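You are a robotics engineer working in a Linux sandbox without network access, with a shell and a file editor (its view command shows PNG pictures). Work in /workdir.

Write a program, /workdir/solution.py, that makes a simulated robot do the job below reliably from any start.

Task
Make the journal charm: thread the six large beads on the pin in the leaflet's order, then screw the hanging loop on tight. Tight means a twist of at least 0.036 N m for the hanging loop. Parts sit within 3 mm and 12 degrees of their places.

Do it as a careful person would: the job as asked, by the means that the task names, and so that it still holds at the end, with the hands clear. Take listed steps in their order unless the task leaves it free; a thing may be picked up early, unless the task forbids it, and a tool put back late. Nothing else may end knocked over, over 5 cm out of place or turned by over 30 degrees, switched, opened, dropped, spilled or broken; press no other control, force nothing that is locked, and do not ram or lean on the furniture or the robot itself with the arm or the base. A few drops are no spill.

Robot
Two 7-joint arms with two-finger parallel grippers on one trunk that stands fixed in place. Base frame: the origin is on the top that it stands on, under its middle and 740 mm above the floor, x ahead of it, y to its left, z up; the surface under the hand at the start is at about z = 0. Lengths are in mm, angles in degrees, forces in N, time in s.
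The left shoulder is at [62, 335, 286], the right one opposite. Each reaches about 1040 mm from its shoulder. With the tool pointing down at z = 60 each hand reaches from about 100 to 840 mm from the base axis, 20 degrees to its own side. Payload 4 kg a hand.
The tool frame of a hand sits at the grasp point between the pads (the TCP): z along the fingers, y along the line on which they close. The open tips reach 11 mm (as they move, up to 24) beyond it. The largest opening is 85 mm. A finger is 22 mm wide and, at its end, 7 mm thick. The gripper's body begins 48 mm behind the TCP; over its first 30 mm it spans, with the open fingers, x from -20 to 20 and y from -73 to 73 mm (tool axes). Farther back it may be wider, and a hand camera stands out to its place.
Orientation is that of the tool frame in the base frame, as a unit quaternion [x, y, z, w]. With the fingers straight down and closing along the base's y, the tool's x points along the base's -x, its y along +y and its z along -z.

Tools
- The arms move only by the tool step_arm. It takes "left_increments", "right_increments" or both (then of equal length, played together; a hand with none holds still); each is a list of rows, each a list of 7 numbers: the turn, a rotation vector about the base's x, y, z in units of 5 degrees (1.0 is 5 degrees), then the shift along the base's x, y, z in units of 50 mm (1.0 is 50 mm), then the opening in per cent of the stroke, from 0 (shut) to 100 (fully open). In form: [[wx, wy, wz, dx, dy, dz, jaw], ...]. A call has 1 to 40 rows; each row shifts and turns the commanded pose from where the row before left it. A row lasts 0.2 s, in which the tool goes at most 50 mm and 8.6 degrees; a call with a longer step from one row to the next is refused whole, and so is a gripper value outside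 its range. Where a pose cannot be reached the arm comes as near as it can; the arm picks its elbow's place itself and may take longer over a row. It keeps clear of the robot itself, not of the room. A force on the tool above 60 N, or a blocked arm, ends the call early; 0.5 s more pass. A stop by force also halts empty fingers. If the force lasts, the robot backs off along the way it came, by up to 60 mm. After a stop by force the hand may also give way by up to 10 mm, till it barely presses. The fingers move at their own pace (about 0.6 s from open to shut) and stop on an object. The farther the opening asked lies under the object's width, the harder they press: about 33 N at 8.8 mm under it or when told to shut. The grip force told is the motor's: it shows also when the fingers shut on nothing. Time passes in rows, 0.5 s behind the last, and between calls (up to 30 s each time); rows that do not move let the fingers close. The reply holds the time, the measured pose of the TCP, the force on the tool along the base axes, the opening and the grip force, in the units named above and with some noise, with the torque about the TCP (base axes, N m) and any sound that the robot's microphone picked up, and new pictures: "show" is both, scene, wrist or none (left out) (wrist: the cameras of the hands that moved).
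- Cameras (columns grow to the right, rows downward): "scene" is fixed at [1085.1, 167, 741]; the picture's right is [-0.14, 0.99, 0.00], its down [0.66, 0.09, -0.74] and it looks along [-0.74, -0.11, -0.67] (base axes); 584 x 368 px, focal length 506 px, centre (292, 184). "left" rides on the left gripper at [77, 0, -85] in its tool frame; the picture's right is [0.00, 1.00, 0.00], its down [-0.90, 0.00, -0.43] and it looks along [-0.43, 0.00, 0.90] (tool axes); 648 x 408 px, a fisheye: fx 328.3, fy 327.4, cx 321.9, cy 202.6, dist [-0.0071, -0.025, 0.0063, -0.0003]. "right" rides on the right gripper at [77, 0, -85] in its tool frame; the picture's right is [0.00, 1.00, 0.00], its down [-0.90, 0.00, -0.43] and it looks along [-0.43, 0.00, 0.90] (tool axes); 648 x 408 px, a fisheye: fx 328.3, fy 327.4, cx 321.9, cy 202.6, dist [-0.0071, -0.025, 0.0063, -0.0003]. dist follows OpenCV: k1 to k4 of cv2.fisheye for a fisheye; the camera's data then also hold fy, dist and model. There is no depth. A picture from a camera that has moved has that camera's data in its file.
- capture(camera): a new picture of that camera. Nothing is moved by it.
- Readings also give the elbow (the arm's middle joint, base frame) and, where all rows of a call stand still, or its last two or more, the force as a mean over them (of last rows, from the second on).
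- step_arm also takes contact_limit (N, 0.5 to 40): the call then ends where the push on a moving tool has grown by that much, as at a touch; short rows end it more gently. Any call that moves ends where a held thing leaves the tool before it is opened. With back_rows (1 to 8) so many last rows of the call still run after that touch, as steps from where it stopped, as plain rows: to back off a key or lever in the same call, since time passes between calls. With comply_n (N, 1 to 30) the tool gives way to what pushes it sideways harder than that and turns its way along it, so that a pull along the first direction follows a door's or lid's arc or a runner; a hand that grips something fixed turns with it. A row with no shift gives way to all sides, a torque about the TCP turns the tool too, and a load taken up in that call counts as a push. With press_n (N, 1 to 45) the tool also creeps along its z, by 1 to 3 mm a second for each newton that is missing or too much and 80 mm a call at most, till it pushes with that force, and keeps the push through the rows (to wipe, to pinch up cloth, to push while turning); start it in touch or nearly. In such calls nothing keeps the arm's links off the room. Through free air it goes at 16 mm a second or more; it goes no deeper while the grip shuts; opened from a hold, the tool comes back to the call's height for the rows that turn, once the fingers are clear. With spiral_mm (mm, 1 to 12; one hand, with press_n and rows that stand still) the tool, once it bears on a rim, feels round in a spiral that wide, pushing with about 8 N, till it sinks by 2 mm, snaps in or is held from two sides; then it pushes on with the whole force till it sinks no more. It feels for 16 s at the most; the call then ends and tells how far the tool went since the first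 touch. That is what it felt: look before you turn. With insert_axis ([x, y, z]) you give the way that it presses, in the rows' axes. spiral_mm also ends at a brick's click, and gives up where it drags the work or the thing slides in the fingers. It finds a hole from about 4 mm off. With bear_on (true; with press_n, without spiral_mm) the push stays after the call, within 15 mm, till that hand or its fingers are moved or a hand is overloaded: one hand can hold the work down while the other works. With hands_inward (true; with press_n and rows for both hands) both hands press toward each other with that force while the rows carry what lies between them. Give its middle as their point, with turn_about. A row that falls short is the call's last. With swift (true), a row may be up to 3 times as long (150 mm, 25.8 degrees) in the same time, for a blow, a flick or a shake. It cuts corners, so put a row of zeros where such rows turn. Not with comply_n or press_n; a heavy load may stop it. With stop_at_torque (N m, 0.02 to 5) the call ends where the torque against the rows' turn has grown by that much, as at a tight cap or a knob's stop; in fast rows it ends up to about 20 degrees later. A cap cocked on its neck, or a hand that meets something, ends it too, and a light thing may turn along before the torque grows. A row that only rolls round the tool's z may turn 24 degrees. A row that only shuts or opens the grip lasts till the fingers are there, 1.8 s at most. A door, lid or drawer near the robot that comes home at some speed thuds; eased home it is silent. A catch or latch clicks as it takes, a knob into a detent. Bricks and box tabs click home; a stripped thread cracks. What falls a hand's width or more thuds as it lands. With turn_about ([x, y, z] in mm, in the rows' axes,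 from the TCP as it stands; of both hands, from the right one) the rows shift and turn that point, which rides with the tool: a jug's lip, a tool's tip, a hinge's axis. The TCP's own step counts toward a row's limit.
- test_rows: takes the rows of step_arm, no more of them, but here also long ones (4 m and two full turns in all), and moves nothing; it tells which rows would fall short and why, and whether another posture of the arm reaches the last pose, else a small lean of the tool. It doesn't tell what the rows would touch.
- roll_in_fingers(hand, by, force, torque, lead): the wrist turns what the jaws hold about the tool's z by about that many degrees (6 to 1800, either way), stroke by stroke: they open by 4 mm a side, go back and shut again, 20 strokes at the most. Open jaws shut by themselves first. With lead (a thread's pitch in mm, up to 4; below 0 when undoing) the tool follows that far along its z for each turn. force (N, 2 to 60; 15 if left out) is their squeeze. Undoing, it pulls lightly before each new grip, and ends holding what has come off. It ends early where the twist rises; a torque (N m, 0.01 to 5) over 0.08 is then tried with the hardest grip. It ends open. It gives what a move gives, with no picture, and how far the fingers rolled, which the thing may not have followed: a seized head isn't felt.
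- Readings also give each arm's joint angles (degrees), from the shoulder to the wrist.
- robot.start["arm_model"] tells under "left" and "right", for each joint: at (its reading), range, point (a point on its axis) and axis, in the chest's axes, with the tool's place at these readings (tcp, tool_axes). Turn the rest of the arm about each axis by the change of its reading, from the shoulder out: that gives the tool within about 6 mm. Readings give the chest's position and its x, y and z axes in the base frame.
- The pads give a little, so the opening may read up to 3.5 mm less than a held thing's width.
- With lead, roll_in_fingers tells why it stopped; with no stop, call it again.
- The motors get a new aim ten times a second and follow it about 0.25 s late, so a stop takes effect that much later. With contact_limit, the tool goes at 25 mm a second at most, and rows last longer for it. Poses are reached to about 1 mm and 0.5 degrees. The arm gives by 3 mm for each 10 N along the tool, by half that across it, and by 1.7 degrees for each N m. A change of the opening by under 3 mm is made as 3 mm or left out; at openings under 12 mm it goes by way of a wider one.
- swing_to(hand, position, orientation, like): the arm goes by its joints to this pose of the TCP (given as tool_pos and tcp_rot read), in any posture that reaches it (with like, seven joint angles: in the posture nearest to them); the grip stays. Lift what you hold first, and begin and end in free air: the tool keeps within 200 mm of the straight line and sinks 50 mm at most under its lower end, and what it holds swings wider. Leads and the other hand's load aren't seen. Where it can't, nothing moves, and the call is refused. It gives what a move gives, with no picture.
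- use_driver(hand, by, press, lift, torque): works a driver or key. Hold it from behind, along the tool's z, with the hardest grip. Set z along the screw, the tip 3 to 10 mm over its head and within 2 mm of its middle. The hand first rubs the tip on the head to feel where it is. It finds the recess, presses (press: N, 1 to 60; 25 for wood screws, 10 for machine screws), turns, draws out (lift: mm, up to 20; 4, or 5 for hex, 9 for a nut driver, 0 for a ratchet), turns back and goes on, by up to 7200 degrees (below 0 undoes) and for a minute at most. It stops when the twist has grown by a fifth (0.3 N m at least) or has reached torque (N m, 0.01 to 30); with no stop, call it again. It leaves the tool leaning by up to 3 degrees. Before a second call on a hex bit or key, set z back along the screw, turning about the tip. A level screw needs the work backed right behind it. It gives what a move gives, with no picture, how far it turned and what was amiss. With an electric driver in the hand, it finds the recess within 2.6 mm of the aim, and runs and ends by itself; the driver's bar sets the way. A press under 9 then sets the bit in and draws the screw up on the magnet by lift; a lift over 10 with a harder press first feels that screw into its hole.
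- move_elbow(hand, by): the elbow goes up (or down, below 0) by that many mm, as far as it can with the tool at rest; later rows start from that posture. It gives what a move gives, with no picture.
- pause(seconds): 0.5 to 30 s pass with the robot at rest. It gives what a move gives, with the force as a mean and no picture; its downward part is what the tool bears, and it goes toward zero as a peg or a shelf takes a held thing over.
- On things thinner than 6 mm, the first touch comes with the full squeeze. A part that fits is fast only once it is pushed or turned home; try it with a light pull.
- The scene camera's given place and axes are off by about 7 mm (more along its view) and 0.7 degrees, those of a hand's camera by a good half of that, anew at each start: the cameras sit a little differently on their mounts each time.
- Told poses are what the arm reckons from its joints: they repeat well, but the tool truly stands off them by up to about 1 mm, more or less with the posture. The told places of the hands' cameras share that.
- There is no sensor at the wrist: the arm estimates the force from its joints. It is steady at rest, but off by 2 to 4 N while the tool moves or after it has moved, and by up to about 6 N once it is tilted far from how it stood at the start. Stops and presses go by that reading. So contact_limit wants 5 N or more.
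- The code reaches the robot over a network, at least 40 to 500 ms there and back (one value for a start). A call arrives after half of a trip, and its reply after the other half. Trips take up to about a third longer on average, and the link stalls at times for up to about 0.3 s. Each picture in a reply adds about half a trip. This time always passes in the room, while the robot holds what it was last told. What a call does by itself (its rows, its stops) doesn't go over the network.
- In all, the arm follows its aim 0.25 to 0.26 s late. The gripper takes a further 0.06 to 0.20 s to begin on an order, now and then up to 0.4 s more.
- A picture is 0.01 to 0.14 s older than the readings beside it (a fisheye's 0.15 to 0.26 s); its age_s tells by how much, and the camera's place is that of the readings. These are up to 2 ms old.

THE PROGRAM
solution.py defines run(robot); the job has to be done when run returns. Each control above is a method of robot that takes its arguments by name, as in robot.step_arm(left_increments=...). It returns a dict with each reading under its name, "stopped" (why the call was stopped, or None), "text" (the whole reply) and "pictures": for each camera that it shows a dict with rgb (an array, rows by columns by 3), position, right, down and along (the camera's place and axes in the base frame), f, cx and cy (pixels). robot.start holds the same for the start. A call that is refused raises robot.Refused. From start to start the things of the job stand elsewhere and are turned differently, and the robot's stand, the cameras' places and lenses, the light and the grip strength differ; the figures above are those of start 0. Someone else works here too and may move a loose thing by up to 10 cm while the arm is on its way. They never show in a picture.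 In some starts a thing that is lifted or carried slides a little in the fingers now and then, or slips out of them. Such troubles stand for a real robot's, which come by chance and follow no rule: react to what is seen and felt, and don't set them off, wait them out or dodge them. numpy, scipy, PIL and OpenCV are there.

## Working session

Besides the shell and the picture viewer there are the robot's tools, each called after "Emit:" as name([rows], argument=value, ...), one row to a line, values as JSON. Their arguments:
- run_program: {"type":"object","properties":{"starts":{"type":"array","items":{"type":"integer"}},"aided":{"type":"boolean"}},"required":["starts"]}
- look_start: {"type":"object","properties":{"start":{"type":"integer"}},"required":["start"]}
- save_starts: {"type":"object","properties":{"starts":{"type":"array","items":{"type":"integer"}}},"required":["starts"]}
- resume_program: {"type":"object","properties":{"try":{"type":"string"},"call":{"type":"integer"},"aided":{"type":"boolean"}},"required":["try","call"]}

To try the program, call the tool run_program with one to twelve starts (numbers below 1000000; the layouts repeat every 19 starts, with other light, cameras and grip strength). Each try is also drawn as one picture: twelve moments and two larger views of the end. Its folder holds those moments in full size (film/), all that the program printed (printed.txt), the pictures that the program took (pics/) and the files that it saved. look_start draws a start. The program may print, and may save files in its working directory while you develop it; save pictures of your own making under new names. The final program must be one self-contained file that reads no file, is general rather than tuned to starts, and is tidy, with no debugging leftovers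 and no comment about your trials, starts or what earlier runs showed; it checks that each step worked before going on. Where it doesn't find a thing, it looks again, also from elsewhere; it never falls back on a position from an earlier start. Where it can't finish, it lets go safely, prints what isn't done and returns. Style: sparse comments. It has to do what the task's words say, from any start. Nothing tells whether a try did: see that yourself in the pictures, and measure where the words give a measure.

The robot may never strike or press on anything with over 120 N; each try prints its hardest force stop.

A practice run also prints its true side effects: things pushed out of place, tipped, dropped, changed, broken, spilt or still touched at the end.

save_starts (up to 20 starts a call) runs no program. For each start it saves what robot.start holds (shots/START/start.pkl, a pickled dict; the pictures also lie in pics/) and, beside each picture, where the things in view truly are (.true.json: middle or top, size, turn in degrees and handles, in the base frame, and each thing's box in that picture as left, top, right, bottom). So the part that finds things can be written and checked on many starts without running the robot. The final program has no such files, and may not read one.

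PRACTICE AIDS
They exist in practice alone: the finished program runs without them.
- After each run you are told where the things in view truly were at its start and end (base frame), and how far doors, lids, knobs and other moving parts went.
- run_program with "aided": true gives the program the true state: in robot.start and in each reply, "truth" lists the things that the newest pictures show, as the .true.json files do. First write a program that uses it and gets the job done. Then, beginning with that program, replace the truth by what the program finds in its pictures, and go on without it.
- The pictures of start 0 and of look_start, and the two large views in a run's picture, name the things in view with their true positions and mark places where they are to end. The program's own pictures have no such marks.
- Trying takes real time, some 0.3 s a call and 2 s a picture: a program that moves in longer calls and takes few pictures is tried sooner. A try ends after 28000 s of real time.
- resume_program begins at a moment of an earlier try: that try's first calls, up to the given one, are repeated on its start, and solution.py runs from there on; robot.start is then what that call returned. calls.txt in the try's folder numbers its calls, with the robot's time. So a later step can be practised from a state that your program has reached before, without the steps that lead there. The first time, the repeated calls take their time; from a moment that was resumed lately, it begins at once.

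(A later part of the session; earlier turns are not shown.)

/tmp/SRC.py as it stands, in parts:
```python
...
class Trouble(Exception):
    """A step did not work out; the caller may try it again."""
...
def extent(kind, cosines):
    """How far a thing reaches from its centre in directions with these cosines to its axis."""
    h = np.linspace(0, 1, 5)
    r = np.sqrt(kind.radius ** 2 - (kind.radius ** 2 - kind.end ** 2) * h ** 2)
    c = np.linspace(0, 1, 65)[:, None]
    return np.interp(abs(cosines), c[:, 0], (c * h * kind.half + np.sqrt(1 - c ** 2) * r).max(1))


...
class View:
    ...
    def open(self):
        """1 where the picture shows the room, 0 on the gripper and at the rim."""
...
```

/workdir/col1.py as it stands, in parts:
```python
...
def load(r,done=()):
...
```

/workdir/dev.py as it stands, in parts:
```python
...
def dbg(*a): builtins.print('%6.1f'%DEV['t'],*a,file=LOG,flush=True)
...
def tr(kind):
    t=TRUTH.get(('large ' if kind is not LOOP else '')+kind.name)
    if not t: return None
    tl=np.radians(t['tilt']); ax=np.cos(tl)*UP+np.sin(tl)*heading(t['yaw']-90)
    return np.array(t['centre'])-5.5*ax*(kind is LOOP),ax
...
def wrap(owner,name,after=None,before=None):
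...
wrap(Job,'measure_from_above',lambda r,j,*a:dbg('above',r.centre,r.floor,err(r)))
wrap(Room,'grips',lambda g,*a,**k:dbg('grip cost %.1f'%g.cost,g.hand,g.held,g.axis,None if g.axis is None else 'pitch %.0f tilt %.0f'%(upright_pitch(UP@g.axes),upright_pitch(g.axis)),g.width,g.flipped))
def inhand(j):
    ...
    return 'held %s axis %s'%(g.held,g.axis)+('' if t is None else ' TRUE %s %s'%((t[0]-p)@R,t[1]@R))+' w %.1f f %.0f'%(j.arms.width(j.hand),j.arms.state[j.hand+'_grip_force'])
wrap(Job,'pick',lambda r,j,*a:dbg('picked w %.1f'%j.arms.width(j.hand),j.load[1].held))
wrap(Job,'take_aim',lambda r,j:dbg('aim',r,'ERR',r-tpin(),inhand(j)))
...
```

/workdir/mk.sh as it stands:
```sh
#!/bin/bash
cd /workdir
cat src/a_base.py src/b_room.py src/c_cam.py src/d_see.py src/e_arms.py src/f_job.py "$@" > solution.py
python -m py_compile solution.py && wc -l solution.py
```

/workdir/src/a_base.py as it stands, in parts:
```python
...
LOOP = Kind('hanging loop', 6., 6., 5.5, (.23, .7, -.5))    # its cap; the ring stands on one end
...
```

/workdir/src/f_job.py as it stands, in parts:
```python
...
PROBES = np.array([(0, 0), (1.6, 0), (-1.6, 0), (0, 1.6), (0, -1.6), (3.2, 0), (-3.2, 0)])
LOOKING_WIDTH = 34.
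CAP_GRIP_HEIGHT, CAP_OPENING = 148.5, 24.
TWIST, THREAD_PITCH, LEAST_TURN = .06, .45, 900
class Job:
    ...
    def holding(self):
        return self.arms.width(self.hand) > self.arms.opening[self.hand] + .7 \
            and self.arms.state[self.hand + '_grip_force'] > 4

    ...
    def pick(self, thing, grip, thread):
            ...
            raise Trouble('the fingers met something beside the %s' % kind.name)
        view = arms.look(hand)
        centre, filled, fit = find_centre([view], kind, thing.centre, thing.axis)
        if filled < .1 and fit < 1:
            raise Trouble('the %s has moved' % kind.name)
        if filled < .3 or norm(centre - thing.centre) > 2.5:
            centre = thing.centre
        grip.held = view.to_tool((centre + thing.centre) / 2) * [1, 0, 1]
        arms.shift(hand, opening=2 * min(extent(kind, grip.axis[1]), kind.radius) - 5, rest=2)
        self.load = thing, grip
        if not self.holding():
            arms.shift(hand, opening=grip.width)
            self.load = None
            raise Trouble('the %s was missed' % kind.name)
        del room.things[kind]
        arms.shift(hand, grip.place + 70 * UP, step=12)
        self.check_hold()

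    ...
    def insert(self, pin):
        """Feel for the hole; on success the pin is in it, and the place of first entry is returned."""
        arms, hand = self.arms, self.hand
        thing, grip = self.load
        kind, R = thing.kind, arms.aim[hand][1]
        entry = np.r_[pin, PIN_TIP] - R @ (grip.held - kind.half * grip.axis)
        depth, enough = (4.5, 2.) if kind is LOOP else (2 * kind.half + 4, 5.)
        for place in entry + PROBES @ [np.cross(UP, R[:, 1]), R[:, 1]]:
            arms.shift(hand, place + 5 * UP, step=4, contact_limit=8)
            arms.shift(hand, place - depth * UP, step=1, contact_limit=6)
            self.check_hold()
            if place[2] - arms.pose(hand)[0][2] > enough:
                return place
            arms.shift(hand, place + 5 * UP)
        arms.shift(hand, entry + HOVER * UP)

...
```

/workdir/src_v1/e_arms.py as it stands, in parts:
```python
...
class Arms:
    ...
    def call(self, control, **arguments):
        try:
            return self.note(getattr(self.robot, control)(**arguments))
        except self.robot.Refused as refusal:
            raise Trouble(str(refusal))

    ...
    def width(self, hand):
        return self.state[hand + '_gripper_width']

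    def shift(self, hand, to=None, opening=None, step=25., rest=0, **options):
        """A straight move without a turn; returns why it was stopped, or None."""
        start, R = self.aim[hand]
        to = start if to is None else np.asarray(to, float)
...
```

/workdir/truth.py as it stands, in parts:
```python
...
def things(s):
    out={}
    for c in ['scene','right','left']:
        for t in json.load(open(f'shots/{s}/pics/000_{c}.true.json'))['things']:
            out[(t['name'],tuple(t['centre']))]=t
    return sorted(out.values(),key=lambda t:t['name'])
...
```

```bash
cd /workdir && python - <<'E'
p='src/f_job.py'; s=open(p).read()
s=s.replace("""        return self.arms.width(self.hand) > self.arms.opening[self.hand] + .7 \\
            and self.arms.state[self.hand + '_grip_force'] > 4
""","""        arms, hand = self.arms, self.hand
        return arms.width(hand) > arms.opening[hand] + 1 and arms.squeeze(hand) > 4
""")
s=s.replace("""        arms.shift(hand, opening=2 * min(extent(kind, grip.axis[1]), kind.radius) - 5, rest=2)
        self.load = thing, grip
        if not self.holding():
            arms.shift(hand, opening=grip.width)
            self.load = None
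            raise Trouble('the %s was missed' % kind.name)
        del room.things[kind]
""","""        arms.shift(hand, opening=2 * min(extent(kind, grip.axis[1]), kind.radius) - 5, rest=2)
        if arms.squeeze(hand) < FIRM_GRIP:
            arms.shift(hand, opening=0, rest=2)
        if not self.holding():
            arms.shift(hand, opening=grip.width)
            raise Trouble('the %s was missed' % kind.name)
        self.load = thing, grip
        del room.things[kind]
""")
s=s.replace("LOOKING_WIDTH = 34.\n","LOOKING_WIDTH, FIRM_GRIP = 34., 12.\n")
open(p,'w').write(s)
p='src/e_arms.py'; s=open(p).read()
s=s.replace("""        return self.state[hand + '_gripper_width']
""","""        return self.state[hand + '_gripper_width']

    def squeeze(self, hand):
        return self.state[hand + '_grip_force']
""")
open(p,'w').write(s)
E
cat > bind.py <<'E'


_roll=Job.roll; _cnt=[0]
def roll(j,d,f):
    _cnt[0]+=1
    if _cnt[0]==2: dbg('!!!! fake bind'); return True,2.
    r=_roll(j,d,f)
    if d<0:
        dbg('undone',j.arms.state['text'][:400].replace('\n',' | '),j.arms.width(j.hand))
        j.arms.call('capture',camera='scene'); dbg('loop',tr(LOOP))
    return r
Job.roll=roll
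E
./mk.sh dev.py bind.py
```

```text
1612 solution.py
```

Emit:
run_program(starts=[103,104], aided=true)

```text
start 103: the program ran to its end; ended at 776 s after 258 calls; force stops 0; side effects: none; picture: runs/022_start103/film.png
truly, at the start (base frame, mm): large black bead middle [324.0, -182.0, 11.0], turned -94.0 degrees; large teal bead middle [389.0, -18.0, 7.0], turned 80.0 degrees; large cream bead middle [391.0, -90.0, 8.0], turned -104.0 degrees; large red bead middle [265.0, 219.0, 14.0], turned 65.0 degrees; large blue bead middle [163.0, 16.0, 6.0], turned -18.0 degrees; large yellow bead middle [232.0, -81.0, 12.0], turned -93.0 degrees; hanging loop middle [120.0, 50.0, 6.0], turned 121.0 degrees; leaflet middle [541.0, 115.0, 133.0], turned -90.0 degrees; glue stick middle [650.0, -530.0, 49.0], turned -90.0 degrees; cork coaster middle [296.0, 163.0, 3.0], turned -82.0 degrees; small red bead middle [271.0, 120.0, 11.0], turned -82.0 degrees; charm pin middle [255.0, 0.0, 67.0], turned -90.0 degrees; small teal bead middle [288.0, -113.0, 11.0], turned -88.0 degrees; cork coaster middle [264.0, -149.0, 3.0], turned -88.0 degrees
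truly, at the end (base frame, mm): large black bead middle [255.0, 0.0, 46.0], turned -95.0 degrees; large teal bead middle [255.0, 0.0, 57.0], turned 85.0 degrees; large cream bead middle [255.0, 0.0, 72.0], turned -102.0 degrees; large red bead middle [255.0, 0.0, 88.0], turned 59.0 degrees; large blue bead middle [255.0, 0.0, 101.0], turned -21.0 degrees; large yellow bead middle [255.0, 0.0, 113.0], turned -114.0 degrees; hanging loop middle [255.0, 0.0, 130.0], turned -159.0 degrees
order: black bead, teal bead, cream bead, red bead, blue bead, yellow bead
black bead is on the pin
teal bead is on the pin
cream bead is on the pin
red bead is on the pin
blue bead is on the pin
yellow bead is on the pin
  the hanging loop is not in the fingers
hanging loop is on the pin
  the thread binds early; starting it anew
  the loop is not tight
hanging loop is tight
robot time 776 cpu 17

start 104: the program ran to its end; ended at 802 s after 248 calls; force stops 0; side effects: none; picture: runs/022_start104/film.png
truly, at the start (base frame, mm): large black bead middle [524.0, -41.0, 5.0], turned -48.0 degrees; large teal bead middle [567.0, -9.0, 7.0], turned 97.0 degrees; large cream bead middle [432.0, -15.0, 8.0], turned 94.0 degrees; large red bead middle [691.0, 126.0, 14.0], turned -40.0 degrees; large blue bead middle [328.0, 223.0, 6.0], turned 171.0 degrees; large yellow bead middle [509.0, 119.0, 6.0], turned -179.0 degrees; hanging loop middle [299.0, 24.0, 12.0], turned 43.0 degrees; leaflet middle [514.0, -270.0, 133.0], turned 174.0 degrees; small teal bead middle [350.0, -25.0, 11.0], turned -153.0 degrees; charm pin middle [500.0, 45.0, 67.0], turned 180.0 degrees; cork coaster middle [307.0, -19.0, 3.0], turned -153.0 degrees; small red bead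 middle [649.0, 177.0, 11.0], turned 170.0 degrees; cork coaster middle [683.0, 141.0, 3.0], turned 170.0 degrees
truly, at the end (base frame, mm): large black bead middle [500.0, 45.0, 46.0], turned -48.0 degrees; large teal bead middle [500.0, 45.0, 57.0], turned 94.0 degrees; large cream bead middle [500.0, 45.0, 72.0], turned 116.0 degrees; large red bead middle [500.0, 45.0, 88.0], turned -59.0 degrees; large blue bead middle [500.0, 45.0, 101.0], turned 146.0 degrees; large yellow bead middle [500.0, 45.0, 113.0], turned -178.0 degrees; hanging loop middle [500.0, 45.0, 130.0], turned 56.0 degrees
order: black bead, teal bead, cream bead, red bead, blue bead, yellow bead
black bead is on the pin
teal bead is on the pin
cream bead is on the pin
red bead is on the pin
blue bead is on the pin
yellow bead is on the pin
  stopped (right hand): the held thing left the tool; the commanded pose is now the measured one
  the hanging loop is not in the fingers
hanging loop is on the pin
  the thread binds early; starting it anew
  the loop is not tight
hanging loop is tight
robot time 802 cpu 17
```

```bash
cd /workdir && for s in 103 104; do echo == $s; grep -n "=== mount hanging" -A200 runs/022_start$s/log.txt | grep -v "grip cost 1[0-9].* \[-6" | cut -c1-330; done
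```

```text
== 103
153: 350.4 === mount hanging loop
154- 364.5   look 52 hanging_find right [134.1  66.  134.9]
155- 364.5   axis (array([0.87, 0.5 , 0.  ]), np.float64(0.8999784607898531)) 1
156- 364.5   centre [114.99  46.43   6.  ] 0.75 3.35
157- 364.5 inspect [114.99  46.43   6.  ] [0.87 0.5  0.  ] 0.0 ERR [-0.29 -0.73  0.  ] ang 1 true axis [0.86 0.52 0.  ]
158- 364.5 grip cost 32.5 right [ 7.49 -0.   20.79] [ 0.87  0.   -0.5 ] pitch -30 tilt 60 26.0 False
159- 364.5 grip cost 13.9 right [ 7.08 -0.   20.38] [ 0.97  0.   -0.26] pitch -15 tilt 75 26.0 False
160- 379.6   look 53 hanging_measure_from_above right [113.7  45.4  72.8]
161- 379.6   centre [115.29  47.48   6.  ] 0.69 3.47
162- 379.6 above [115.29  47.48   6.  ] 0.0 ERR [0.01 0.32 0.  ] ang 1 true axis [0.86 0.52 0.  ]
163- 383.1   look 54 hanging_pick right [114.   46.1  27.2]
164- 383.1   centre [115.22  47.03   6.  ] 0.56 3.34
165- 386.9   STOP stopped in row 6 (right hand): the held thing left the tool; the commanded pose is now the measured one
166- 386.9 ##   the hanging loop is not in the fingers
167: 386.9 === mount hanging loop
168- 387.8   look 55 hanging_on_pin right [114.1  46.4  98.1]
169- 393.9   look 56 hanging_on_pin right [276.6   0.9 231.2]
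170- 396.4   look 57 hanging_on_pin right [250.5  -2.9 232.3]
171- 396.4 on_pin False (array([194.18, 100.04,   6.  ]), array([0.69, 0.72, 0.  ]))
172- 398.7   look 58 hanging_find right [258.6   4.8 283.9]
173- 402.0   look 59 hanging_find right [183.6  79.  135.3]
174- 402.0   axis (array([0.87, 0.5 , 0.  ]), np.float64(0.9447916150093079)) 1
175- 402.0   centre [193.81 100.09   6.  ] 0.65 3.28
176- 402.0 inspect [193.81 100.09   6.  ] [0.87 0.5  0.  ] 0.0 ERR [-0.37  0.05  0.  ] ang 16 true axis [0.69 0.72 0.  ]
178- 406.6   look 60 hanging_measure_from_above right [199.5 103.   70.9]
179- 406.6   centre [194.33  99.57   6.  ] 0.70 3.29
180- 406.6 above [194.33  99.57   6.  ] 0.0 ERR [ 0.15 -0.48  0.  ] ang 16 true axis [0.69 0.72 0.  ]
181- 410.1   look 61 hanging_pick right [199.5 102.9  25.7]
182- 410.1   centre [194.11  99.27   6.  ] 0.53 3.09
183- 413.7 picked w 12.0 [-6.34  0.   19.69]
184- 427.6   look 62 hanging_take_aim right [326.8 -44.5 159.5]
185- 429.5   look 63 hanging_take_aim right [257.9 -84.8 159.6]
186- 431.1   look 64 hanging_take_aim right [264.9 -16.6 159. ]
187- 431.1   find_pin [254.39   1.02] 1.27
188- 431.1 aim [254.39   1.02] ERR [-0.61  1.02] held [-7.88  0.   19.43] axis [1. 0. 0.] TRUE [-7.49  0.22 17.68] [ 1.   -0.02  0.05] w 12.0 f 21
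189- 435.3 insert [264.11 -15.81 138.88] [264.3 -16.2 134.6]
190- 438.4   look 65 hanging_on_pin right [264.2 -16.1 181.4]
191- 438.4 on_pin True (array([255. ,   0. , 127.5]), array([0., 0., 1.]))
192- 438.4 ## hanging loop is on the pin
193- 497.9 roll 450.0 [255.4   0.3 148.4] [0.9, 1.2, -0.7] [-0.05, 0.23, 0.2]
194- 498.8 !!!! fake bind
195- 498.8 ##   the thread binds early; starting it anew
196- 526.3   STOP it has come off its thread and is still held
197- 526.3 roll -470.0 [255.6   0.1 154.1] [1.6, 2.4, -1.5] [-0.22, 0.34, 0.13]
198- 526.3 undone time: 526.3 | left_tool_pos: [255.6, 0.1, 154.1] | left_tcp_rot: [0.348, 0.938, -0.001, 0.0] | left_force: [1.6, 2.4, -1.5] | left_torque: [-0.22, 0.34, 0.13] | left_gripper_width: 12.0 | left_grip_force: 20.3 | left_joint angles: [94.0, 26.4, 48.1, 112.8, -25.1, 51.7, -172.1] | left_elbow: [54.2, 139.0, 661.0]
199- 526.3 loop (array([255. ,   0. , 132.5]), array([0., 0., 1.]))
200- 531.2   look 66 hanging_on_pin left [254.9   0.5 188.8]
201- 531.2 on_pin True (array([255. ,   0. , 127.5]), array([0., 0., 1.]))
202- 531.2 ##   the loop is not tight
203- 590.1 roll 450.0 [255.   -0.2 148. ] [0.1, 1.7, 2.6] [-0.19, 0.16, -0.03]
204- 624.4 roll 450.0 [255.   -0.4 147.7] [1.0, -0.1, 1.6] [0.05, 0.31, 0.04]
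205- 667.6 roll 450.0 [255.2   0.1 147. ] [1.7, 2.3, 1.3] [-0.28, 0.25, -0.02]
206- 701.5 roll 450.0 [255.3  -0.1 146.5] [1.0, 1.6, 0.4] [-0.15, 0.24, -0.08]
207- 751.7   STOP the twist at the wrist rose to the torque asked for
208- 751.7 roll 391.0 [254.9  -0.4 146.4] [0.0, 0.5, 0.4] [-0.04, 0.14, -0.02]
209- 763.7   STOP the twist at the wrist rose to the torque asked for
210- 763.7 roll 2.0 [255.4  -0.3 145.8] [-0.2, 3.0, 1.2] [-0.33, 0.08, 0.01]
211- 766.7   look 67 hanging_on_pin right [254.5  -0.1 188.2]
212- 766.7 on_pin True (array([255. ,   0. , 124.5]), array([0., 0., 1.]))
213- 766.7 ## hanging loop is tight
214- 775.8 ## robot time 776 cpu 17
== 104
150: 356.6 === mount hanging loop
151- 363.9   look 52 hanging_find right [320.7  21.4 141.1]
152- 363.9   axis (array([ 0.68, -0.73,  0.  ]), np.float64(0.8852701783180237)) 1
153- 363.9   centre [295.33  27.48  12.  ] 0.64 3.08
154- 363.9 inspect [295.33  27.48  12.  ] [ 0.68 -0.73  0.  ] 6.0 ERR [ 0.08 -0.55  0.  ] ang 0 true axis [ 0.68 -0.73  0.  ]
156- 378.5   look 53 hanging_measure_from_above right [299.8  23.3  76.9]
157- 378.5   centre [296.53  28.9   12.  ] 0.47 3.12
158- 378.5 above [296.53  28.9   12.  ] 6.0 ERR [1.28 0.88 0.  ] ang 0 true axis [ 0.68 -0.73  0.  ]
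159- 382.9   look 54 hanging_pick right [300.7  24.6  31.5]
160- 382.9   centre [295.93  28.75  12.  ] 0.21 2.80
161- 386.5 picked w 11.9 [-5.93  0.   19.52]
162- 390.1   STOP stopped (right hand): the held thing left the tool; the commanded pose is now the measured one
163- 390.1 ##   stopped (right hand): the held thing left the tool; the commanded pose is now the measured one
164- 390.1 ##   the hanging loop is not in the fingers
165: 390.1 === mount hanging loop
166- 391.2   look 55 hanging_on_pin right [365.8 229.1  96.9]
167- 398.1   look 56 hanging_on_pin right [490.1  25.8 230.5]
168- 403.3   look 57 hanging_on_pin right [512.   26.6 230.7]
169- 403.3 on_pin False (array([381.39, 267.  ,   6.  ]), array([ 0.84, -0.54,  0.  ]))
170- 407.3   look 58 hanging_find right [519.8  17.8 284.4]
171- 410.5   look 59 hanging_find right [410.   70.1 284. ]
172- 415.2   look 60 hanging_find right [362.  254.4 134.6]
173- 415.2   axis (array([ 0.84, -0.54, -0.  ]), np.float64(1.1993662118911743)) 1
174- 415.2   centre [382.06 268.31   6.  ] 0.69 3.55
175- 415.2 inspect [382.06 268.31   6.  ] [ 0.84 -0.54 -0.  ] 0.0 ERR [0.67 1.32 0.  ] ang 0 true axis [ 0.84 -0.54  0.  ]
177- 422.4   look 61 hanging_measure_from_above right [387.2 264.6  70.4]
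178- 422.4   centre [382.21 267.26   6.  ] 0.75 3.42
179- 422.4 above [382.21 267.26   6.  ] 0.0 ERR [0.82 0.27 0.  ] ang 0 true axis [ 0.84 -0.54  0.  ]
180- 426.8   look 62 hanging_pick right [387.1 264.   25.3]
181- 426.8   centre [381.98 266.89   6.  ] 0.57 3.39
182- 430.4 picked w 11.5 [-5.82  0.   19.32]
183- 439.8   look 63 hanging_take_aim right [416.1  46.8 159. ]
184- 442.0   look 64 hanging_take_aim right [456.1 116.  159.1]
185- 444.0   look 65 hanging_take_aim right [483.6  54.3 158.3]
186- 444.0   find_pin [501.21  44.54] 1.25
187- 444.0 aim [501.21  44.54] ERR [ 1.21 -0.46] held [-6.56  0.   19.2 ] axis [ 0.99 -0.07 -0.14] TRUE [-5.8   0.2  16.53] [ 1.   -0.03  0.02] w 11.5 f 21
188- 449.2   STOP stopped in row 10 (right hand): the force on the tool changed by as much as was asked; the commanded pose now lies on the row's line, as far
189- 454.0 insert [485.44  54.11 137.48] [485.6  53.4 133.8]
190- 457.8   look 66 hanging_on_pin right [485.2  53.7 179.7]
191- 457.8 on_pin True (array([500. ,  45. , 127.5]), array([0., 0., 1.]))
192- 457.8 ## hanging loop is on the pin
193- 518.0 roll 450.0 [500.1  45.4 148.2] [1.6, 0.1, 0.6] [-0.09, 0.11, 0.06]
194- 519.0 !!!! fake bind
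195- 519.0 ##   the thread binds early; starting it anew
196- 546.5   STOP it has come off its thread and is still held
197- 546.5 roll -470.0 [499.7  45.1 153.9] [-0.6, -2.7, -0.5] [0.39, -0.08, 0.04]
198- 546.5 undone time: 546.5 | left_tool_pos: [499.7, 45.1, 153.9] | left_tcp_rot: [0.089, 0.996, 0.003, -0.001] | left_force: [-0.6, -2.7, -0.5] | left_torque: [0.39, -0.08, 0.04] | left_gripper_width: 11.9 | left_grip_force: 42.4 | left_joint angles: [62.8, 45.8, 54.8, 84.5, -38.1, 69.9, -172.8] | left_elbow: [207.0, 62.2, 57
199- 546.5 loop (array([500. ,  45. , 132.5]), array([0., 0., 1.]))
200- 552.8   look 67 hanging_on_pin left [499.9  44.6 188.6]
201- 552.8 on_pin True (array([500. ,  45. , 127.5]), array([0., 0., 1.]))
202- 552.8 ##   the loop is not tight
203- 613.1 roll 450.0 [500.3  45.  148.8] [-2.0, -0.1, 1.2] [0.06, -0.27, 0.11]
204- 647.5 roll 450.0 [500.5  45.  147.4] [1.0, 0.7, 1.4] [-0.05, 0.18, 0.06]
205- 690.9 roll 450.0 [500.8  44.5 147.3] [0.2, 2.3, 3.0] [-0.33, 0.11, 0.09]
206- 725.6 roll 450.0 [500.1  44.2 145.7] [0.5, 1.1, 2.5] [-0.18, 0.05, 0.12]
207- 777.6   STOP the twist at the wrist rose to the torque asked for
208- 777.6 roll 426.0 [500.8  44.7 145.7] [0.1, 0.2, 2.1] [-0.06, -0.05, 0.06]
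209- 790.0   STOP the twist at the wrist rose to the torque asked for
210- 790.0 roll 2.0 [500.9  44.5 145.6] [0.7, 1.6, 0.7] [-0.12, 0.03, 0.02]
211- 793.8   look 68 hanging_on_pin right [500.   45.1 189. ]
212- 793.8 on_pin True (array([500. ,  45. , 124.5]), array([0., 0., 1.]))
213- 793.8 ## hanging loop is tight
214- 801.9 ## robot time 802 cpu 17
```

```bash
cd /workdir && python - <<'E'
p='dev.py'; s=open(p).read()
s=s.replace("wrap(Room,'grips',lambda g,*a,**k:dbg(","wrap(Room,'grips',lambda g,*a,**k:all(f.function!='resting_place' for f in _inspect.stack()[:6]) and dbg(")
s=s.replace("dbg('picked w %.1f'%j.arms.width(j.hand),j.load[1].held))","dbg('picked w %.1f sq %.0f'%(j.arms.width(j.hand),j.arms.squeeze(j.hand)),j.load[1].held))")
open(p,'w').write(s)
E
./mk.sh dev.py
```

```text
1600 solution.py
```

Emit:
run_program(starts=[105,106,107,108,109,110,111,112,113,114,115,116], aided=true)

```text
start 105: the program ran to its end; ended at 637 s after 208 calls; force stops 0; side effects: none; picture: runs/023_start105/film.png
truly, at the start (base frame, mm): large black bead middle [472.0, 137.0, 5.0], turned -47.0 degrees; large teal bead middle [517.0, 153.0, 13.0], turned 33.0 degrees; large cream bead middle [566.0, 29.0, 8.0], turned -50.0 degrees; large red bead middle [559.0, -14.0, 8.0], turned -27.0 degrees; large blue bead middle [523.0, -119.0, 6.0], turned -169.0 degrees; large yellow bead middle [362.0, -75.0, 6.0], turned -171.0 degrees; hanging loop middle [709.0, -97.0, 6.0], turned -142.0 degrees; leaflet middle [468.0, -297.0, 133.0], turned 177.0 degrees; charm pin middle [500.0, 45.0, 67.0], turned 180.0 degrees; small red bead middle [559.0, 193.0, 11.0], turned 177.0 degrees; small teal bead middle [370.0, 20.0, 11.0],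 turned -180.0 degrees; cork coaster middle [335.0, 45.0, 3.0], turned -180.0 degrees; cork coaster middle [597.0, 160.0, 3.0], turned 177.0 degrees
truly, at the end (base frame, mm): large black bead middle [500.0, 45.0, 46.0], turned -50.0 degrees; large teal bead middle [500.0, 45.0, 57.0], turned 18.0 degrees; large cream bead middle [500.0, 45.0, 72.0], turned -60.0 degrees; large red bead middle [500.0, 45.0, 88.0], turned -25.0 degrees; large blue bead middle [500.0, 45.0, 101.0], turned -154.0 degrees; large yellow bead middle [500.0, 45.0, 113.0], turned -159.0 degrees; hanging loop middle [500.0, 45.0, 130.0], turned 21.0 degrees
order: black bead, teal bead, cream bead, red bead, blue bead, yellow bead
black bead is on the pin
teal bead is on the pin
cream bead is on the pin
red bead is on the pin
blue bead is on the pin
yellow bead is on the pin
hanging loop is on the pin
hanging loop is tight
robot time 637 cpu 14

start 106: the program ran to its end; ended at 601 s after 204 calls; force stops 0; side effects: none; picture: runs/023_start106/film.png
truly, at the start (base frame, mm): large black bead middle [330.0, -94.0, 5.0], turned 92.0 degrees; large teal bead middle [276.0, 83.0, 13.0], turned 42.0 degrees; large cream bead middle [241.0, 49.0, 14.0], turned -159.0 degrees; large red bead middle [463.0, -15.0, 8.0], turned 83.0 degrees; large blue bead middle [569.0, 163.0, 6.0], turned 39.0 degrees; large yellow bead middle [522.0, -133.0, 6.0], turned -11.0 degrees; hanging loop middle [784.0, 85.0, 6.0], turned -146.0 degrees; small teal bead middle [322.0, 28.0, 11.0], turned 166.0 degrees; charm pin middle [500.0, 45.0, 67.0], turned 180.0 degrees; leaflet middle [544.0, -313.0, 133.0], turned 172.0 degrees; cork coaster middle [294.0, 60.0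, 3.0], turned 166.0 degrees; small red bead middle [625.0, 75.0, 11.0], turned 180.0 degrees
truly, at the end (base frame, mm): large black bead middle [500.0, 45.0, 46.0], turned 118.0 degrees; large teal bead middle [500.0, 45.0, 57.0], turned 64.0 degrees; large cream bead middle [500.0, 45.0, 72.0], turned -131.0 degrees; large red bead middle [500.0, 45.0, 88.0], turned 94.0 degrees; large blue bead middle [500.0, 45.0, 101.0], turned 26.0 degrees; large yellow bead middle [500.0, 45.0, 113.0], turned 20.0 degrees; hanging loop middle [500.0, 45.0, 130.0], turned -72.0 degrees
order: black bead, teal bead, cream bead, red bead, blue bead, yellow bead
black bead is on the pin
teal bead is on the pin
cream bead is on the pin
red bead is on the pin
blue bead is on the pin
yellow bead is on the pin
hanging loop is on the pin
hanging loop is tight
robot time 601 cpu 14

start 107: the program ran to its end; ended at 682 s after 237 calls; force stops 0; side effects: none; picture: runs/023_start107/film.png
truly, at the start (base frame, mm): large black bead middle [122.0, 80.0, 5.0], turned -81.0 degrees; large teal bead middle [373.0, -24.0, 7.0], turned -95.0 degrees; large cream bead middle [273.0, -137.0, 8.0], turned -167.0 degrees; large red bead middle [286.0, 155.0, 8.0], turned 61.0 degrees; large blue bead middle [135.0, 188.0, 6.0], turned 167.0 degrees; large yellow bead middle [125.0, 124.0, 6.0], turned 21.0 degrees; hanging loop middle [407.0, 278.0, 6.0], turned -22.0 degrees; leaflet middle [515.0, 22.0, 133.0], turned -95.0 degrees; small teal bead middle [230.0, 20.0, 11.0], turned -90.0 degrees; cork coaster middle [205.0, -15.0, 3.0], turned -90.0 degrees; thread spool middle [600.0, 680.0, 22.0], turned -90.0 degrees; charm pin middle [205.0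, 150.0, 67.0], turned -90.0 degrees; cork coaster middle [205.0, 315.0, 3.0], turned -90.0 degrees; small red bead middle [175.0, 275.0, 11.0], turned -90.0 degrees
truly, at the end (base frame, mm): large black bead middle [205.0, 150.0, 46.0], turned -89.0 degrees; large teal bead middle [205.0, 150.0, 57.0], turned -94.0 degrees; large cream bead middle [205.0, 150.0, 72.0], turned -139.0 degrees; large red bead middle [205.0, 150.0, 88.0], turned 62.0 degrees; large blue bead middle [205.0, 150.0, 101.0], turned 152.0 degrees; large yellow bead middle [205.0, 150.0, 113.0], turned 5.0 degrees; hanging loop middle [205.0, 150.0, 130.0], turned -94.0 degrees
order: black bead, teal bead, cream bead, red bead, blue bead, yellow bead
black bead is on the pin
  the teal bead has moved
teal bead is on the pin
cream bead is on the pin
red bead is on the pin
blue bead is on the pin
yellow bead is on the pin
hanging loop is on the pin
hanging loop is tight
robot time 682 cpu 19

start 108: the program ran to its end; ended at 609 s after 212 calls; force stops 0; side effects: none; picture: runs/023_start108/film.png
truly, at the start (base frame, mm): large black bead middle [367.0, -46.0, 5.0], turned -129.0 degrees; large teal bead middle [542.0, -125.0, 7.0], turned 168.0 degrees; large cream bead middle [492.0, -86.0, 8.0], turned -147.0 degrees; large red bead middle [576.0, 226.0, 14.0], turned -116.0 degrees; large blue bead middle [461.0, -2.0, 6.0], turned -84.0 degrees; large yellow bead middle [437.0, -72.0, 6.0], turned 113.0 degrees; hanging loop middle [546.0, 10.0, 6.0], turned -113.0 degrees; leaflet middle [565.0, -268.0, 133.0], turned -179.0 degrees; charm pin middle [450.0, 95.0, 67.0], turned 180.0 degrees; small red bead middle [559.0, 191.0, 11.0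], turned 175.0 degrees; small teal bead middle [320.0, 70.0, 11.0], turned -180.0 degrees; cork coaster middle [285.0, 95.0, 3.0], turned -180.0 degrees; cork coaster middle [597.0, 158.0, 3.0], turned 175.0 degrees
truly, at the end (base frame, mm): large black bead middle [450.0, 95.0, 46.0], turned -111.0 degrees; large teal bead middle [450.0, 95.0, 57.0], turned -176.0 degrees; large cream bead middle [450.0, 95.0, 72.0], turned -130.0 degrees; large red bead middle [450.0, 95.0, 88.0], turned -133.0 degrees; large blue bead middle [450.0, 95.0, 101.0], turned -65.0 degrees; large yellow bead middle [450.0, 95.0, 113.0], turned 117.0 degrees; hanging loop middle [450.0, 95.0, 130.0], turned 11.0 degrees
order: black bead, teal bead, cream bead, red bead, blue bead, yellow bead
black bead is on the pin
teal bead is on the pin
cream bead is on the pin
red bead is on the pin
blue bead is on the pin
yellow bead is on the pin
hanging loop is on the pin
hanging loop is tight
robot time 609 cpu 15

start 109: the program ran to its end; ended at 742 s after 254 calls; force stops 0; side effects: none; picture: runs/023_start109/film.png
truly, at the start (base frame, mm): large black bead middle [363.0, -98.0, 5.0], turned -91.0 degrees; large teal bead middle [109.0, 176.0, 7.0], turned 110.0 degrees; large cream bead middle [365.0, -21.0, 8.0], turned -35.0 degrees; large red bead middle [251.0, 262.0, 14.0], turned 135.0 degrees; large blue bead middle [206.0, 92.0, 6.0], turned -155.0 degrees; large yellow bead middle [154.0, 320.0, 6.0], turned -17.0 degrees; hanging loop middle [252.0, 112.0, 12.0], turned -20.0 degrees; leaflet middle [532.0, 145.0, 133.0], turned -86.0 degrees; cork coaster middle [260.0, 193.0, 3.0], turned -95.0 degrees; charm pin middle [255.0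, 50.0, 67.0], turned -90.0 degrees; small teal bead middle [280.0, -80.0, 11.0], turned -90.0 degrees; small red bead middle [227.0, 156.0, 11.0], turned -95.0 degrees; cork coaster middle [255.0, -115.0, 3.0], turned -90.0 degrees
truly, at the end (base frame, mm): large black bead middle [255.0, 50.0, 46.0], turned -85.0 degrees; large teal bead middle [255.0, 50.0, 57.0], turned 88.0 degrees; large cream bead middle [255.0, 50.0, 72.0], turned -19.0 degrees; large red bead middle [255.0, 50.0, 88.0], turned 130.0 degrees; large blue bead middle [255.0, 50.0, 101.0], turned -170.0 degrees; large yellow bead middle [255.0, 50.0, 113.0], turned 49.0 degrees; hanging loop middle [255.0, 50.0, 130.0], turned 139.0 degrees
order: black bead, teal bead, cream bead, red bead, blue bead, yellow bead
  the black bead has moved
black bead is on the pin
teal bead is on the pin
cream bead is on the pin
red bead is on the pin
blue bead is on the pin
yellow bead is on the pin
hanging loop is on the pin
hanging loop is tight
robot time 742 cpu 20

start 110: the program ran to its end; ended at 630 s after 209 calls; force stops 0; side effects: none; picture: runs/023_start110/film.png
truly, at the start (base frame, mm): large black bead middle [281.0, 97.0, 11.0], turned 101.0 degrees; large teal bead middle [635.0, 49.0, 13.0], turned 22.0 degrees; large cream bead middle [560.0, -30.0, 8.0], turned 14.0 degrees; large red bead middle [368.0, -67.0, 8.0], turned -145.0 degrees; large blue bead middle [608.0, -49.0, 6.0], turned 131.0 degrees; large yellow bead middle [776.0, 89.0, 6.0], turned -75.0 degrees; hanging loop middle [676.0, 185.0, 12.0], turned 172.0 degrees; leaflet middle [626.0, -245.0, 133.0], turned -167.0 degrees; charm pin middle [500.0, 45.0, 67.0], turned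 180.0 degrees; small red bead middle [606.0, 143.0, 11.0], turned 171.0 degrees; cork coaster middle [641.0, 107.0, 3.0], turned 171.0 degrees; small teal bead middle [371.0, 64.0, 11.0], turned 163.0 degrees; cork coaster middle [345.0, 98.0, 3.0], turned 163.0 degrees
truly, at the end (base frame, mm): large black bead middle [500.0, 45.0, 46.0], turned 112.0 degrees; large teal bead middle [500.0, 45.0, 57.0], turned 17.0 degrees; large cream bead middle [500.0, 45.0, 72.0], turned 14.0 degrees; large red bead middle [500.0, 45.0, 88.0], turned -130.0 degrees; large blue bead middle [500.0, 45.0, 101.0], turned 131.0 degrees; large yellow bead middle [500.0, 45.0, 113.0], turned 131.0 degrees; hanging loop middle [500.0, 45.0, 130.0], turned -31.0 degrees
order: black bead, teal bead, cream bead, red bead, blue bead, yellow bead
black bead is on the pin
teal bead is on the pin
cream bead is on the pin
red bead is on the pin
blue bead is on the pin
yellow bead is on the pin
hanging loop is on the pin
hanging loop is tight
robot time 630 cpu 14

start 111: the program ran to its end; ended at 736 s after 265 calls; force stops 0; side effects: none; picture: runs/023_start111/film.png
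truly, at the start (base frame, mm): large black bead middle [95.0, -147.0, 5.0], turned -137.0 degrees; large teal bead middle [201.0, 2.0, 8.0], turned -14.0 degrees; large cream bead middle [160.0, 16.0, 8.0], turned 159.0 degrees; large red bead middle [350.0, -12.0, 8.0], turned 61.0 degrees; large blue bead middle [290.0, -51.0, 6.0], turned -19.0 degrees; large yellow bead middle [180.0, -35.0, 6.0], turned 134.0 degrees; hanging loop middle [445.0, 44.0, 6.0], turned -61.0 degrees; charm pin middle [255.0, 0.0, 67.0], turned -90.0 degrees; small red bead middle [225.0, 125.0, 11.0], turned -90.0 degrees; cork coaster middle [255.0, 165.0, 3.0], turned -90.0 degrees; small teal bead middle [280.0, -130.0, 11.0], turned -90.0 degrees; cork coaster middle [255.0, -165.0, 3.0], turned -90.0 degrees; leaflet middle [635.0, 27.0, 133.0], turned -87.0 degrees
truly, at the end (base frame, mm): large black bead middle [255.0, 0.0, 46.0], turned -108.0 degrees; large teal bead middle [255.0, 0.0, 57.0], turned -162.0 degrees; large cream bead middle [255.0, 0.0, 72.0], turned 176.0 degrees; large red bead middle [255.0, 0.0, 88.0], turned 48.0 degrees; large blue bead middle [255.0, 0.0, 101.0], turned -14.0 degrees; large yellow bead middle [255.0, 0.0, 113.0], turned 138.0 degrees; hanging loop middle [255.0, 0.0, 130.0], turned -66.0 degrees
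  it found no way there; nothing moved
order: black bead, teal bead, cream bead, red bead, blue bead, yellow bead
black bead is on the pin
teal bead is on the pin
cream bead is on the pin
red bead is on the pin
blue bead is on the pin
yellow bead is on the pin
hanging loop is on the pin
hanging loop is tight
robot time 736 cpu 18

start 112: the program ran to its end; ended at 630 s after 210 calls; force stops 0; side effects: none; picture: runs/023_start112/film.png
truly, at the start (base frame, mm): large black bead middle [222.0, 181.0, 5.0], turned 95.0 degrees; large teal bead middle [469.0, -92.0, 7.0], turned 123.0 degrees; large cream bead middle [349.0, -92.0, 14.0], turned -177.0 degrees; large red bead middle [485.0, -24.0, 8.0], turned 56.0 degrees; large blue bead middle [361.0, 213.0, 6.0], turned 129.0 degrees; large yellow bead middle [493.0, 140.0, 6.0], turned -93.0 degrees; hanging loop middle [569.0, -122.0, 6.0], turned 15.0 degrees; charm pin middle [500.0, 45.0, 67.0], turned 180.0 degrees; leaflet middle [536.0, -311.0, 133.0], turned -173.0 degrees; small teal bead middle [346.0, -35.0, 11.0], turned -165.0 degrees; cork coaster middle [305.0, -20.0, 3.0], turned -165.0 degrees; small red bead middle [625.0, 75.0, 11.0], turned 180.0 degrees; cork coaster middle [665.0, 45.0, 3.0], turned 180.0 degrees
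truly, at the end (base frame, mm): large black bead middle [500.0, 45.0, 46.0], turned 63.0 degrees; large teal bead middle [500.0, 45.0, 57.0], turned 135.0 degrees; large cream bead middle [500.0, 45.0, 72.0], turned -179.0 degrees; large red bead middle [500.0, 45.0, 88.0], turned 56.0 degrees; large blue bead middle [500.0, 45.0, 101.0], turned 109.0 degrees; large yellow bead middle [500.0, 45.0, 113.0], turned -108.0 degrees; hanging loop middle [500.0, 45.0, 130.0], turned 18.0 degrees
order: black bead, teal bead, cream bead, red bead, blue bead, yellow bead
black bead is on the pin
teal bead is on the pin
cream bead is on the pin
red bead is on the pin
blue bead is on the pin
yellow bead is on the pin
hanging loop is on the pin
hanging loop is tight
robot time 630 cpu 13

start 113: the program ran to its end; ended at 648 s after 217 calls; force stops 0; side effects: none; picture: runs/023_start113/film.png
truly, at the start (base frame, mm): large black bead middle [262.0, -51.0, 5.0], turned 14.0 degrees; large teal bead middle [300.0, 171.0, 13.0], turned 161.0 degrees; large cream bead middle [387.0, 168.0, 8.0], turned 144.0 degrees; large red bead middle [690.0, 181.0, 8.0], turned 67.0 degrees; large blue bead middle [230.0, 166.0, 12.0], turned -155.0 degrees; large yellow bead middle [377.0, -70.0, 6.0], turned 13.0 degrees; hanging loop middle [289.0, -9.0, 6.0], turned 79.0 degrees; leaflet middle [509.0, -206.0, 133.0], turned -179.0 degrees; charm pin middle [400.0, 45.0, 67.0], turned 180.0 degrees; small teal bead middle [269.0, 135.0, 11.0], turned -165.0 degrees; cork coaster middle [228.0, 150.0, 3.0], turned -165.0 degrees; cork coaster middle [565.0, 45.0, 3.0], turned 180.0 degrees
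truly, at the end (base frame, mm): large black bead middle [400.0, 45.0, 46.0], turned 42.0 degrees; large teal bead middle [400.0, 45.0, 57.0], turned 140.0 degrees; large cream bead middle [400.0, 45.0, 72.0], turned 130.0 degrees; large red bead middle [400.0, 45.0, 88.0], turned 35.0 degrees; large blue bead middle [400.0, 45.0, 101.0], turned 171.0 degrees; large yellow bead middle [400.0, 45.0, 113.0], turned 26.0 degrees; hanging loop middle [400.0, 45.0, 130.0], turned 37.0 degrees
order: black bead, teal bead, cream bead, red bead, blue bead, yellow bead
black bead is on the pin
teal bead is on the pin
cream bead is on the pin
red bead is on the pin
blue bead is on the pin
yellow bead is on the pin
hanging loop is on the pin
hanging loop is tight
robot time 648 cpu 15

start 114: the program ran to its end; ended at 622 s after 210 calls; force stops 0; side effects: none; picture: runs/023_start114/film.png
truly, at the start (base frame, mm): large black bead middle [470.0, 165.0, 5.0], turned 42.0 degrees; large teal bead middle [593.0, 248.0, 7.0], turned -166.0 degrees; large cream bead middle [428.0, -99.0, 8.0], turned 104.0 degrees; large red bead middle [559.0, -6.0, 8.0], turned -151.0 degrees; large blue bead middle [383.0, 174.0, 12.0], turned 34.0 degrees; large yellow bead middle [473.0, -46.0, 6.0], turned -123.0 degrees; hanging loop middle [539.0, -65.0, 6.0], turned 53.0 degrees; small teal bead middle [396.0, 99.0, 11.0], turned -146.0 degrees; charm pin middle [500.0, 45.0, 67.0], turned 180.0 degrees; leaflet middle [458.0, -335.0, 133.0], turned -180.0 degrees; cork coaster middle [353.0, 101.0, 3.0], turned -146.0 degrees; cork coaster middle [665.0, 45.0, 3.0], turned 180.0 degrees
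truly, at the end (base frame, mm): large black bead middle [500.0, 45.0, 46.0], turned 41.0 degrees; large teal bead middle [500.0, 45.0, 57.0], turned 176.0 degrees; large cream bead middle [500.0, 45.0, 72.0], turned 122.0 degrees; large red bead middle [500.0, 45.0, 88.0], turned -169.0 degrees; large blue bead middle [500.0, 45.0, 101.0], turned 34.0 degrees; large yellow bead middle [500.0, 45.0, 113.0], turned -109.0 degrees; hanging loop middle [500.0, 45.0, 130.0], turned -19.0 degrees
order: black bead, teal bead, cream bead, red bead, blue bead, yellow bead
black bead is on the pin
teal bead is on the pin
cream bead is on the pin
red bead is on the pin
blue bead is on the pin
yellow bead is on the pin
hanging loop is on the pin
hanging loop is tight
robot time 622 cpu 13

start 115: the program ran to its end; ended at 677 s after 216 calls; force stops 0; side effects: none; picture: runs/023_start115/film.png
truly, at the start (base frame, mm): large black bead middle [724.0, 95.0, 11.0], turned -85.0 degrees; large teal bead middle [285.0, 125.0, 13.0], turned 97.0 degrees; large cream bead middle [483.0, -95.0, 8.0], turned -49.0 degrees; large red bead middle [492.0, -47.0, 8.0], turned 105.0 degrees; large blue bead middle [547.0, 176.0, 6.0], turned 148.0 degrees; large yellow bead middle [632.0, 10.0, 12.0], turned 70.0 degrees; hanging loop middle [639.0, -55.0, 11.0], turned 155.0 degrees; charm pin middle [500.0, 45.0, 67.0], turned 180.0 degrees; leaflet middle [609.0, -303.0, 133.0], turned 177.0 degrees; small teal bead middle [359.0, 74.0, 11.0], turned 164.0 degrees; cork coaster middle [332.0, 108.0, 3.0], turned 164.0 degrees; small red bead middle [654.0, 47.0, 11.0], turned -174.0 degrees; cork coaster middle [697.0, 21.0, 3.0], turned -174.0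 degrees
truly, at the end (base frame, mm): large black bead middle [500.0, 45.0, 46.0], turned -106.0 degrees; large teal bead middle [500.0, 45.0, 57.0], turned 111.0 degrees; large cream bead middle [500.0, 45.0, 72.0], turned -34.0 degrees; large red bead middle [500.0, 45.0, 88.0], turned 123.0 degrees; large blue bead middle [500.0, 45.0, 101.0], turned 136.0 degrees; large yellow bead middle [500.0, 45.0, 113.0], turned 70.0 degrees; hanging loop middle [500.0, 45.0, 130.0], turned 126.0 degrees
order: black bead, teal bead, cream bead, red bead, blue bead, yellow bead
black bead is on the pin
teal bead is on the pin
cream bead is on the pin
red bead is on the pin
blue bead is on the pin
yellow bead is on the pin
hanging loop is on the pin
hanging loop is tight
robot time 676 cpu 16

start 116: the program ran to its end; ended at 78 s after 20 calls; force stops 0; side effects: none; picture: runs/023_start116/film.png
truly, at the start (base frame, mm): large black bead middle [279.0, -89.0, 5.0], turned -106.0 degrees; large teal bead middle [271.0, 71.0, 13.0], turned -123.0 degrees; large cream bead middle [569.0, 123.0, 8.0], turned 126.0 degrees; large red bead middle [552.0, -56.0, 8.0], turned 161.0 degrees; large blue bead middle [516.0, 160.0, 6.0], turned -127.0 degrees; large yellow bead middle [521.0, -17.0, 6.0], turned -177.0 degrees; hanging loop middle [586.0, 182.0, 6.0], turned 124.0 degrees; charm pin middle [500.0, 45.0, 67.0], turned 180.0 degrees; leaflet middle [575.0, -314.0, 133.0], turned 168.0 degrees; small teal bead middle [366.0, 69.0, 11.0], turned -164.0 degrees; small red bead middle [629.0, 16.0, 11.0], turned 168.0 degrees; cork coaster middle [326.0, 83.0, 3.0], turned -164.0 degrees; cork coaster middle [662.0, -21.0, 3.0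], turned 168.0 degrees
truly, at the end (base frame, mm): large black bead middle [279.0, -89.0, 5.0], turned -106.0 degrees; large teal bead middle [271.0, 71.0, 13.0], turned -123.0 degrees; large cream bead middle [569.0, 123.0, 8.0], turned 126.0 degrees; large red bead middle [552.0, -56.0, 8.0], turned 161.0 degrees; large blue bead middle [516.0, 160.0, 6.0], turned -127.0 degrees; large yellow bead middle [521.0, -17.0, 6.0], turned -177.0 degrees; hanging loop middle [586.0, 182.0, 6.0], turned 124.0 degrees
  no place to look from
  no place to look from
stopped: no place to look from. Not done: thread the black bead, thread the teal bead, thread the cream bead, thread the red bead, thread the blue bead, thread the yellow bead, screw the hanging loop on tight
robot time 78 cpu 5
```

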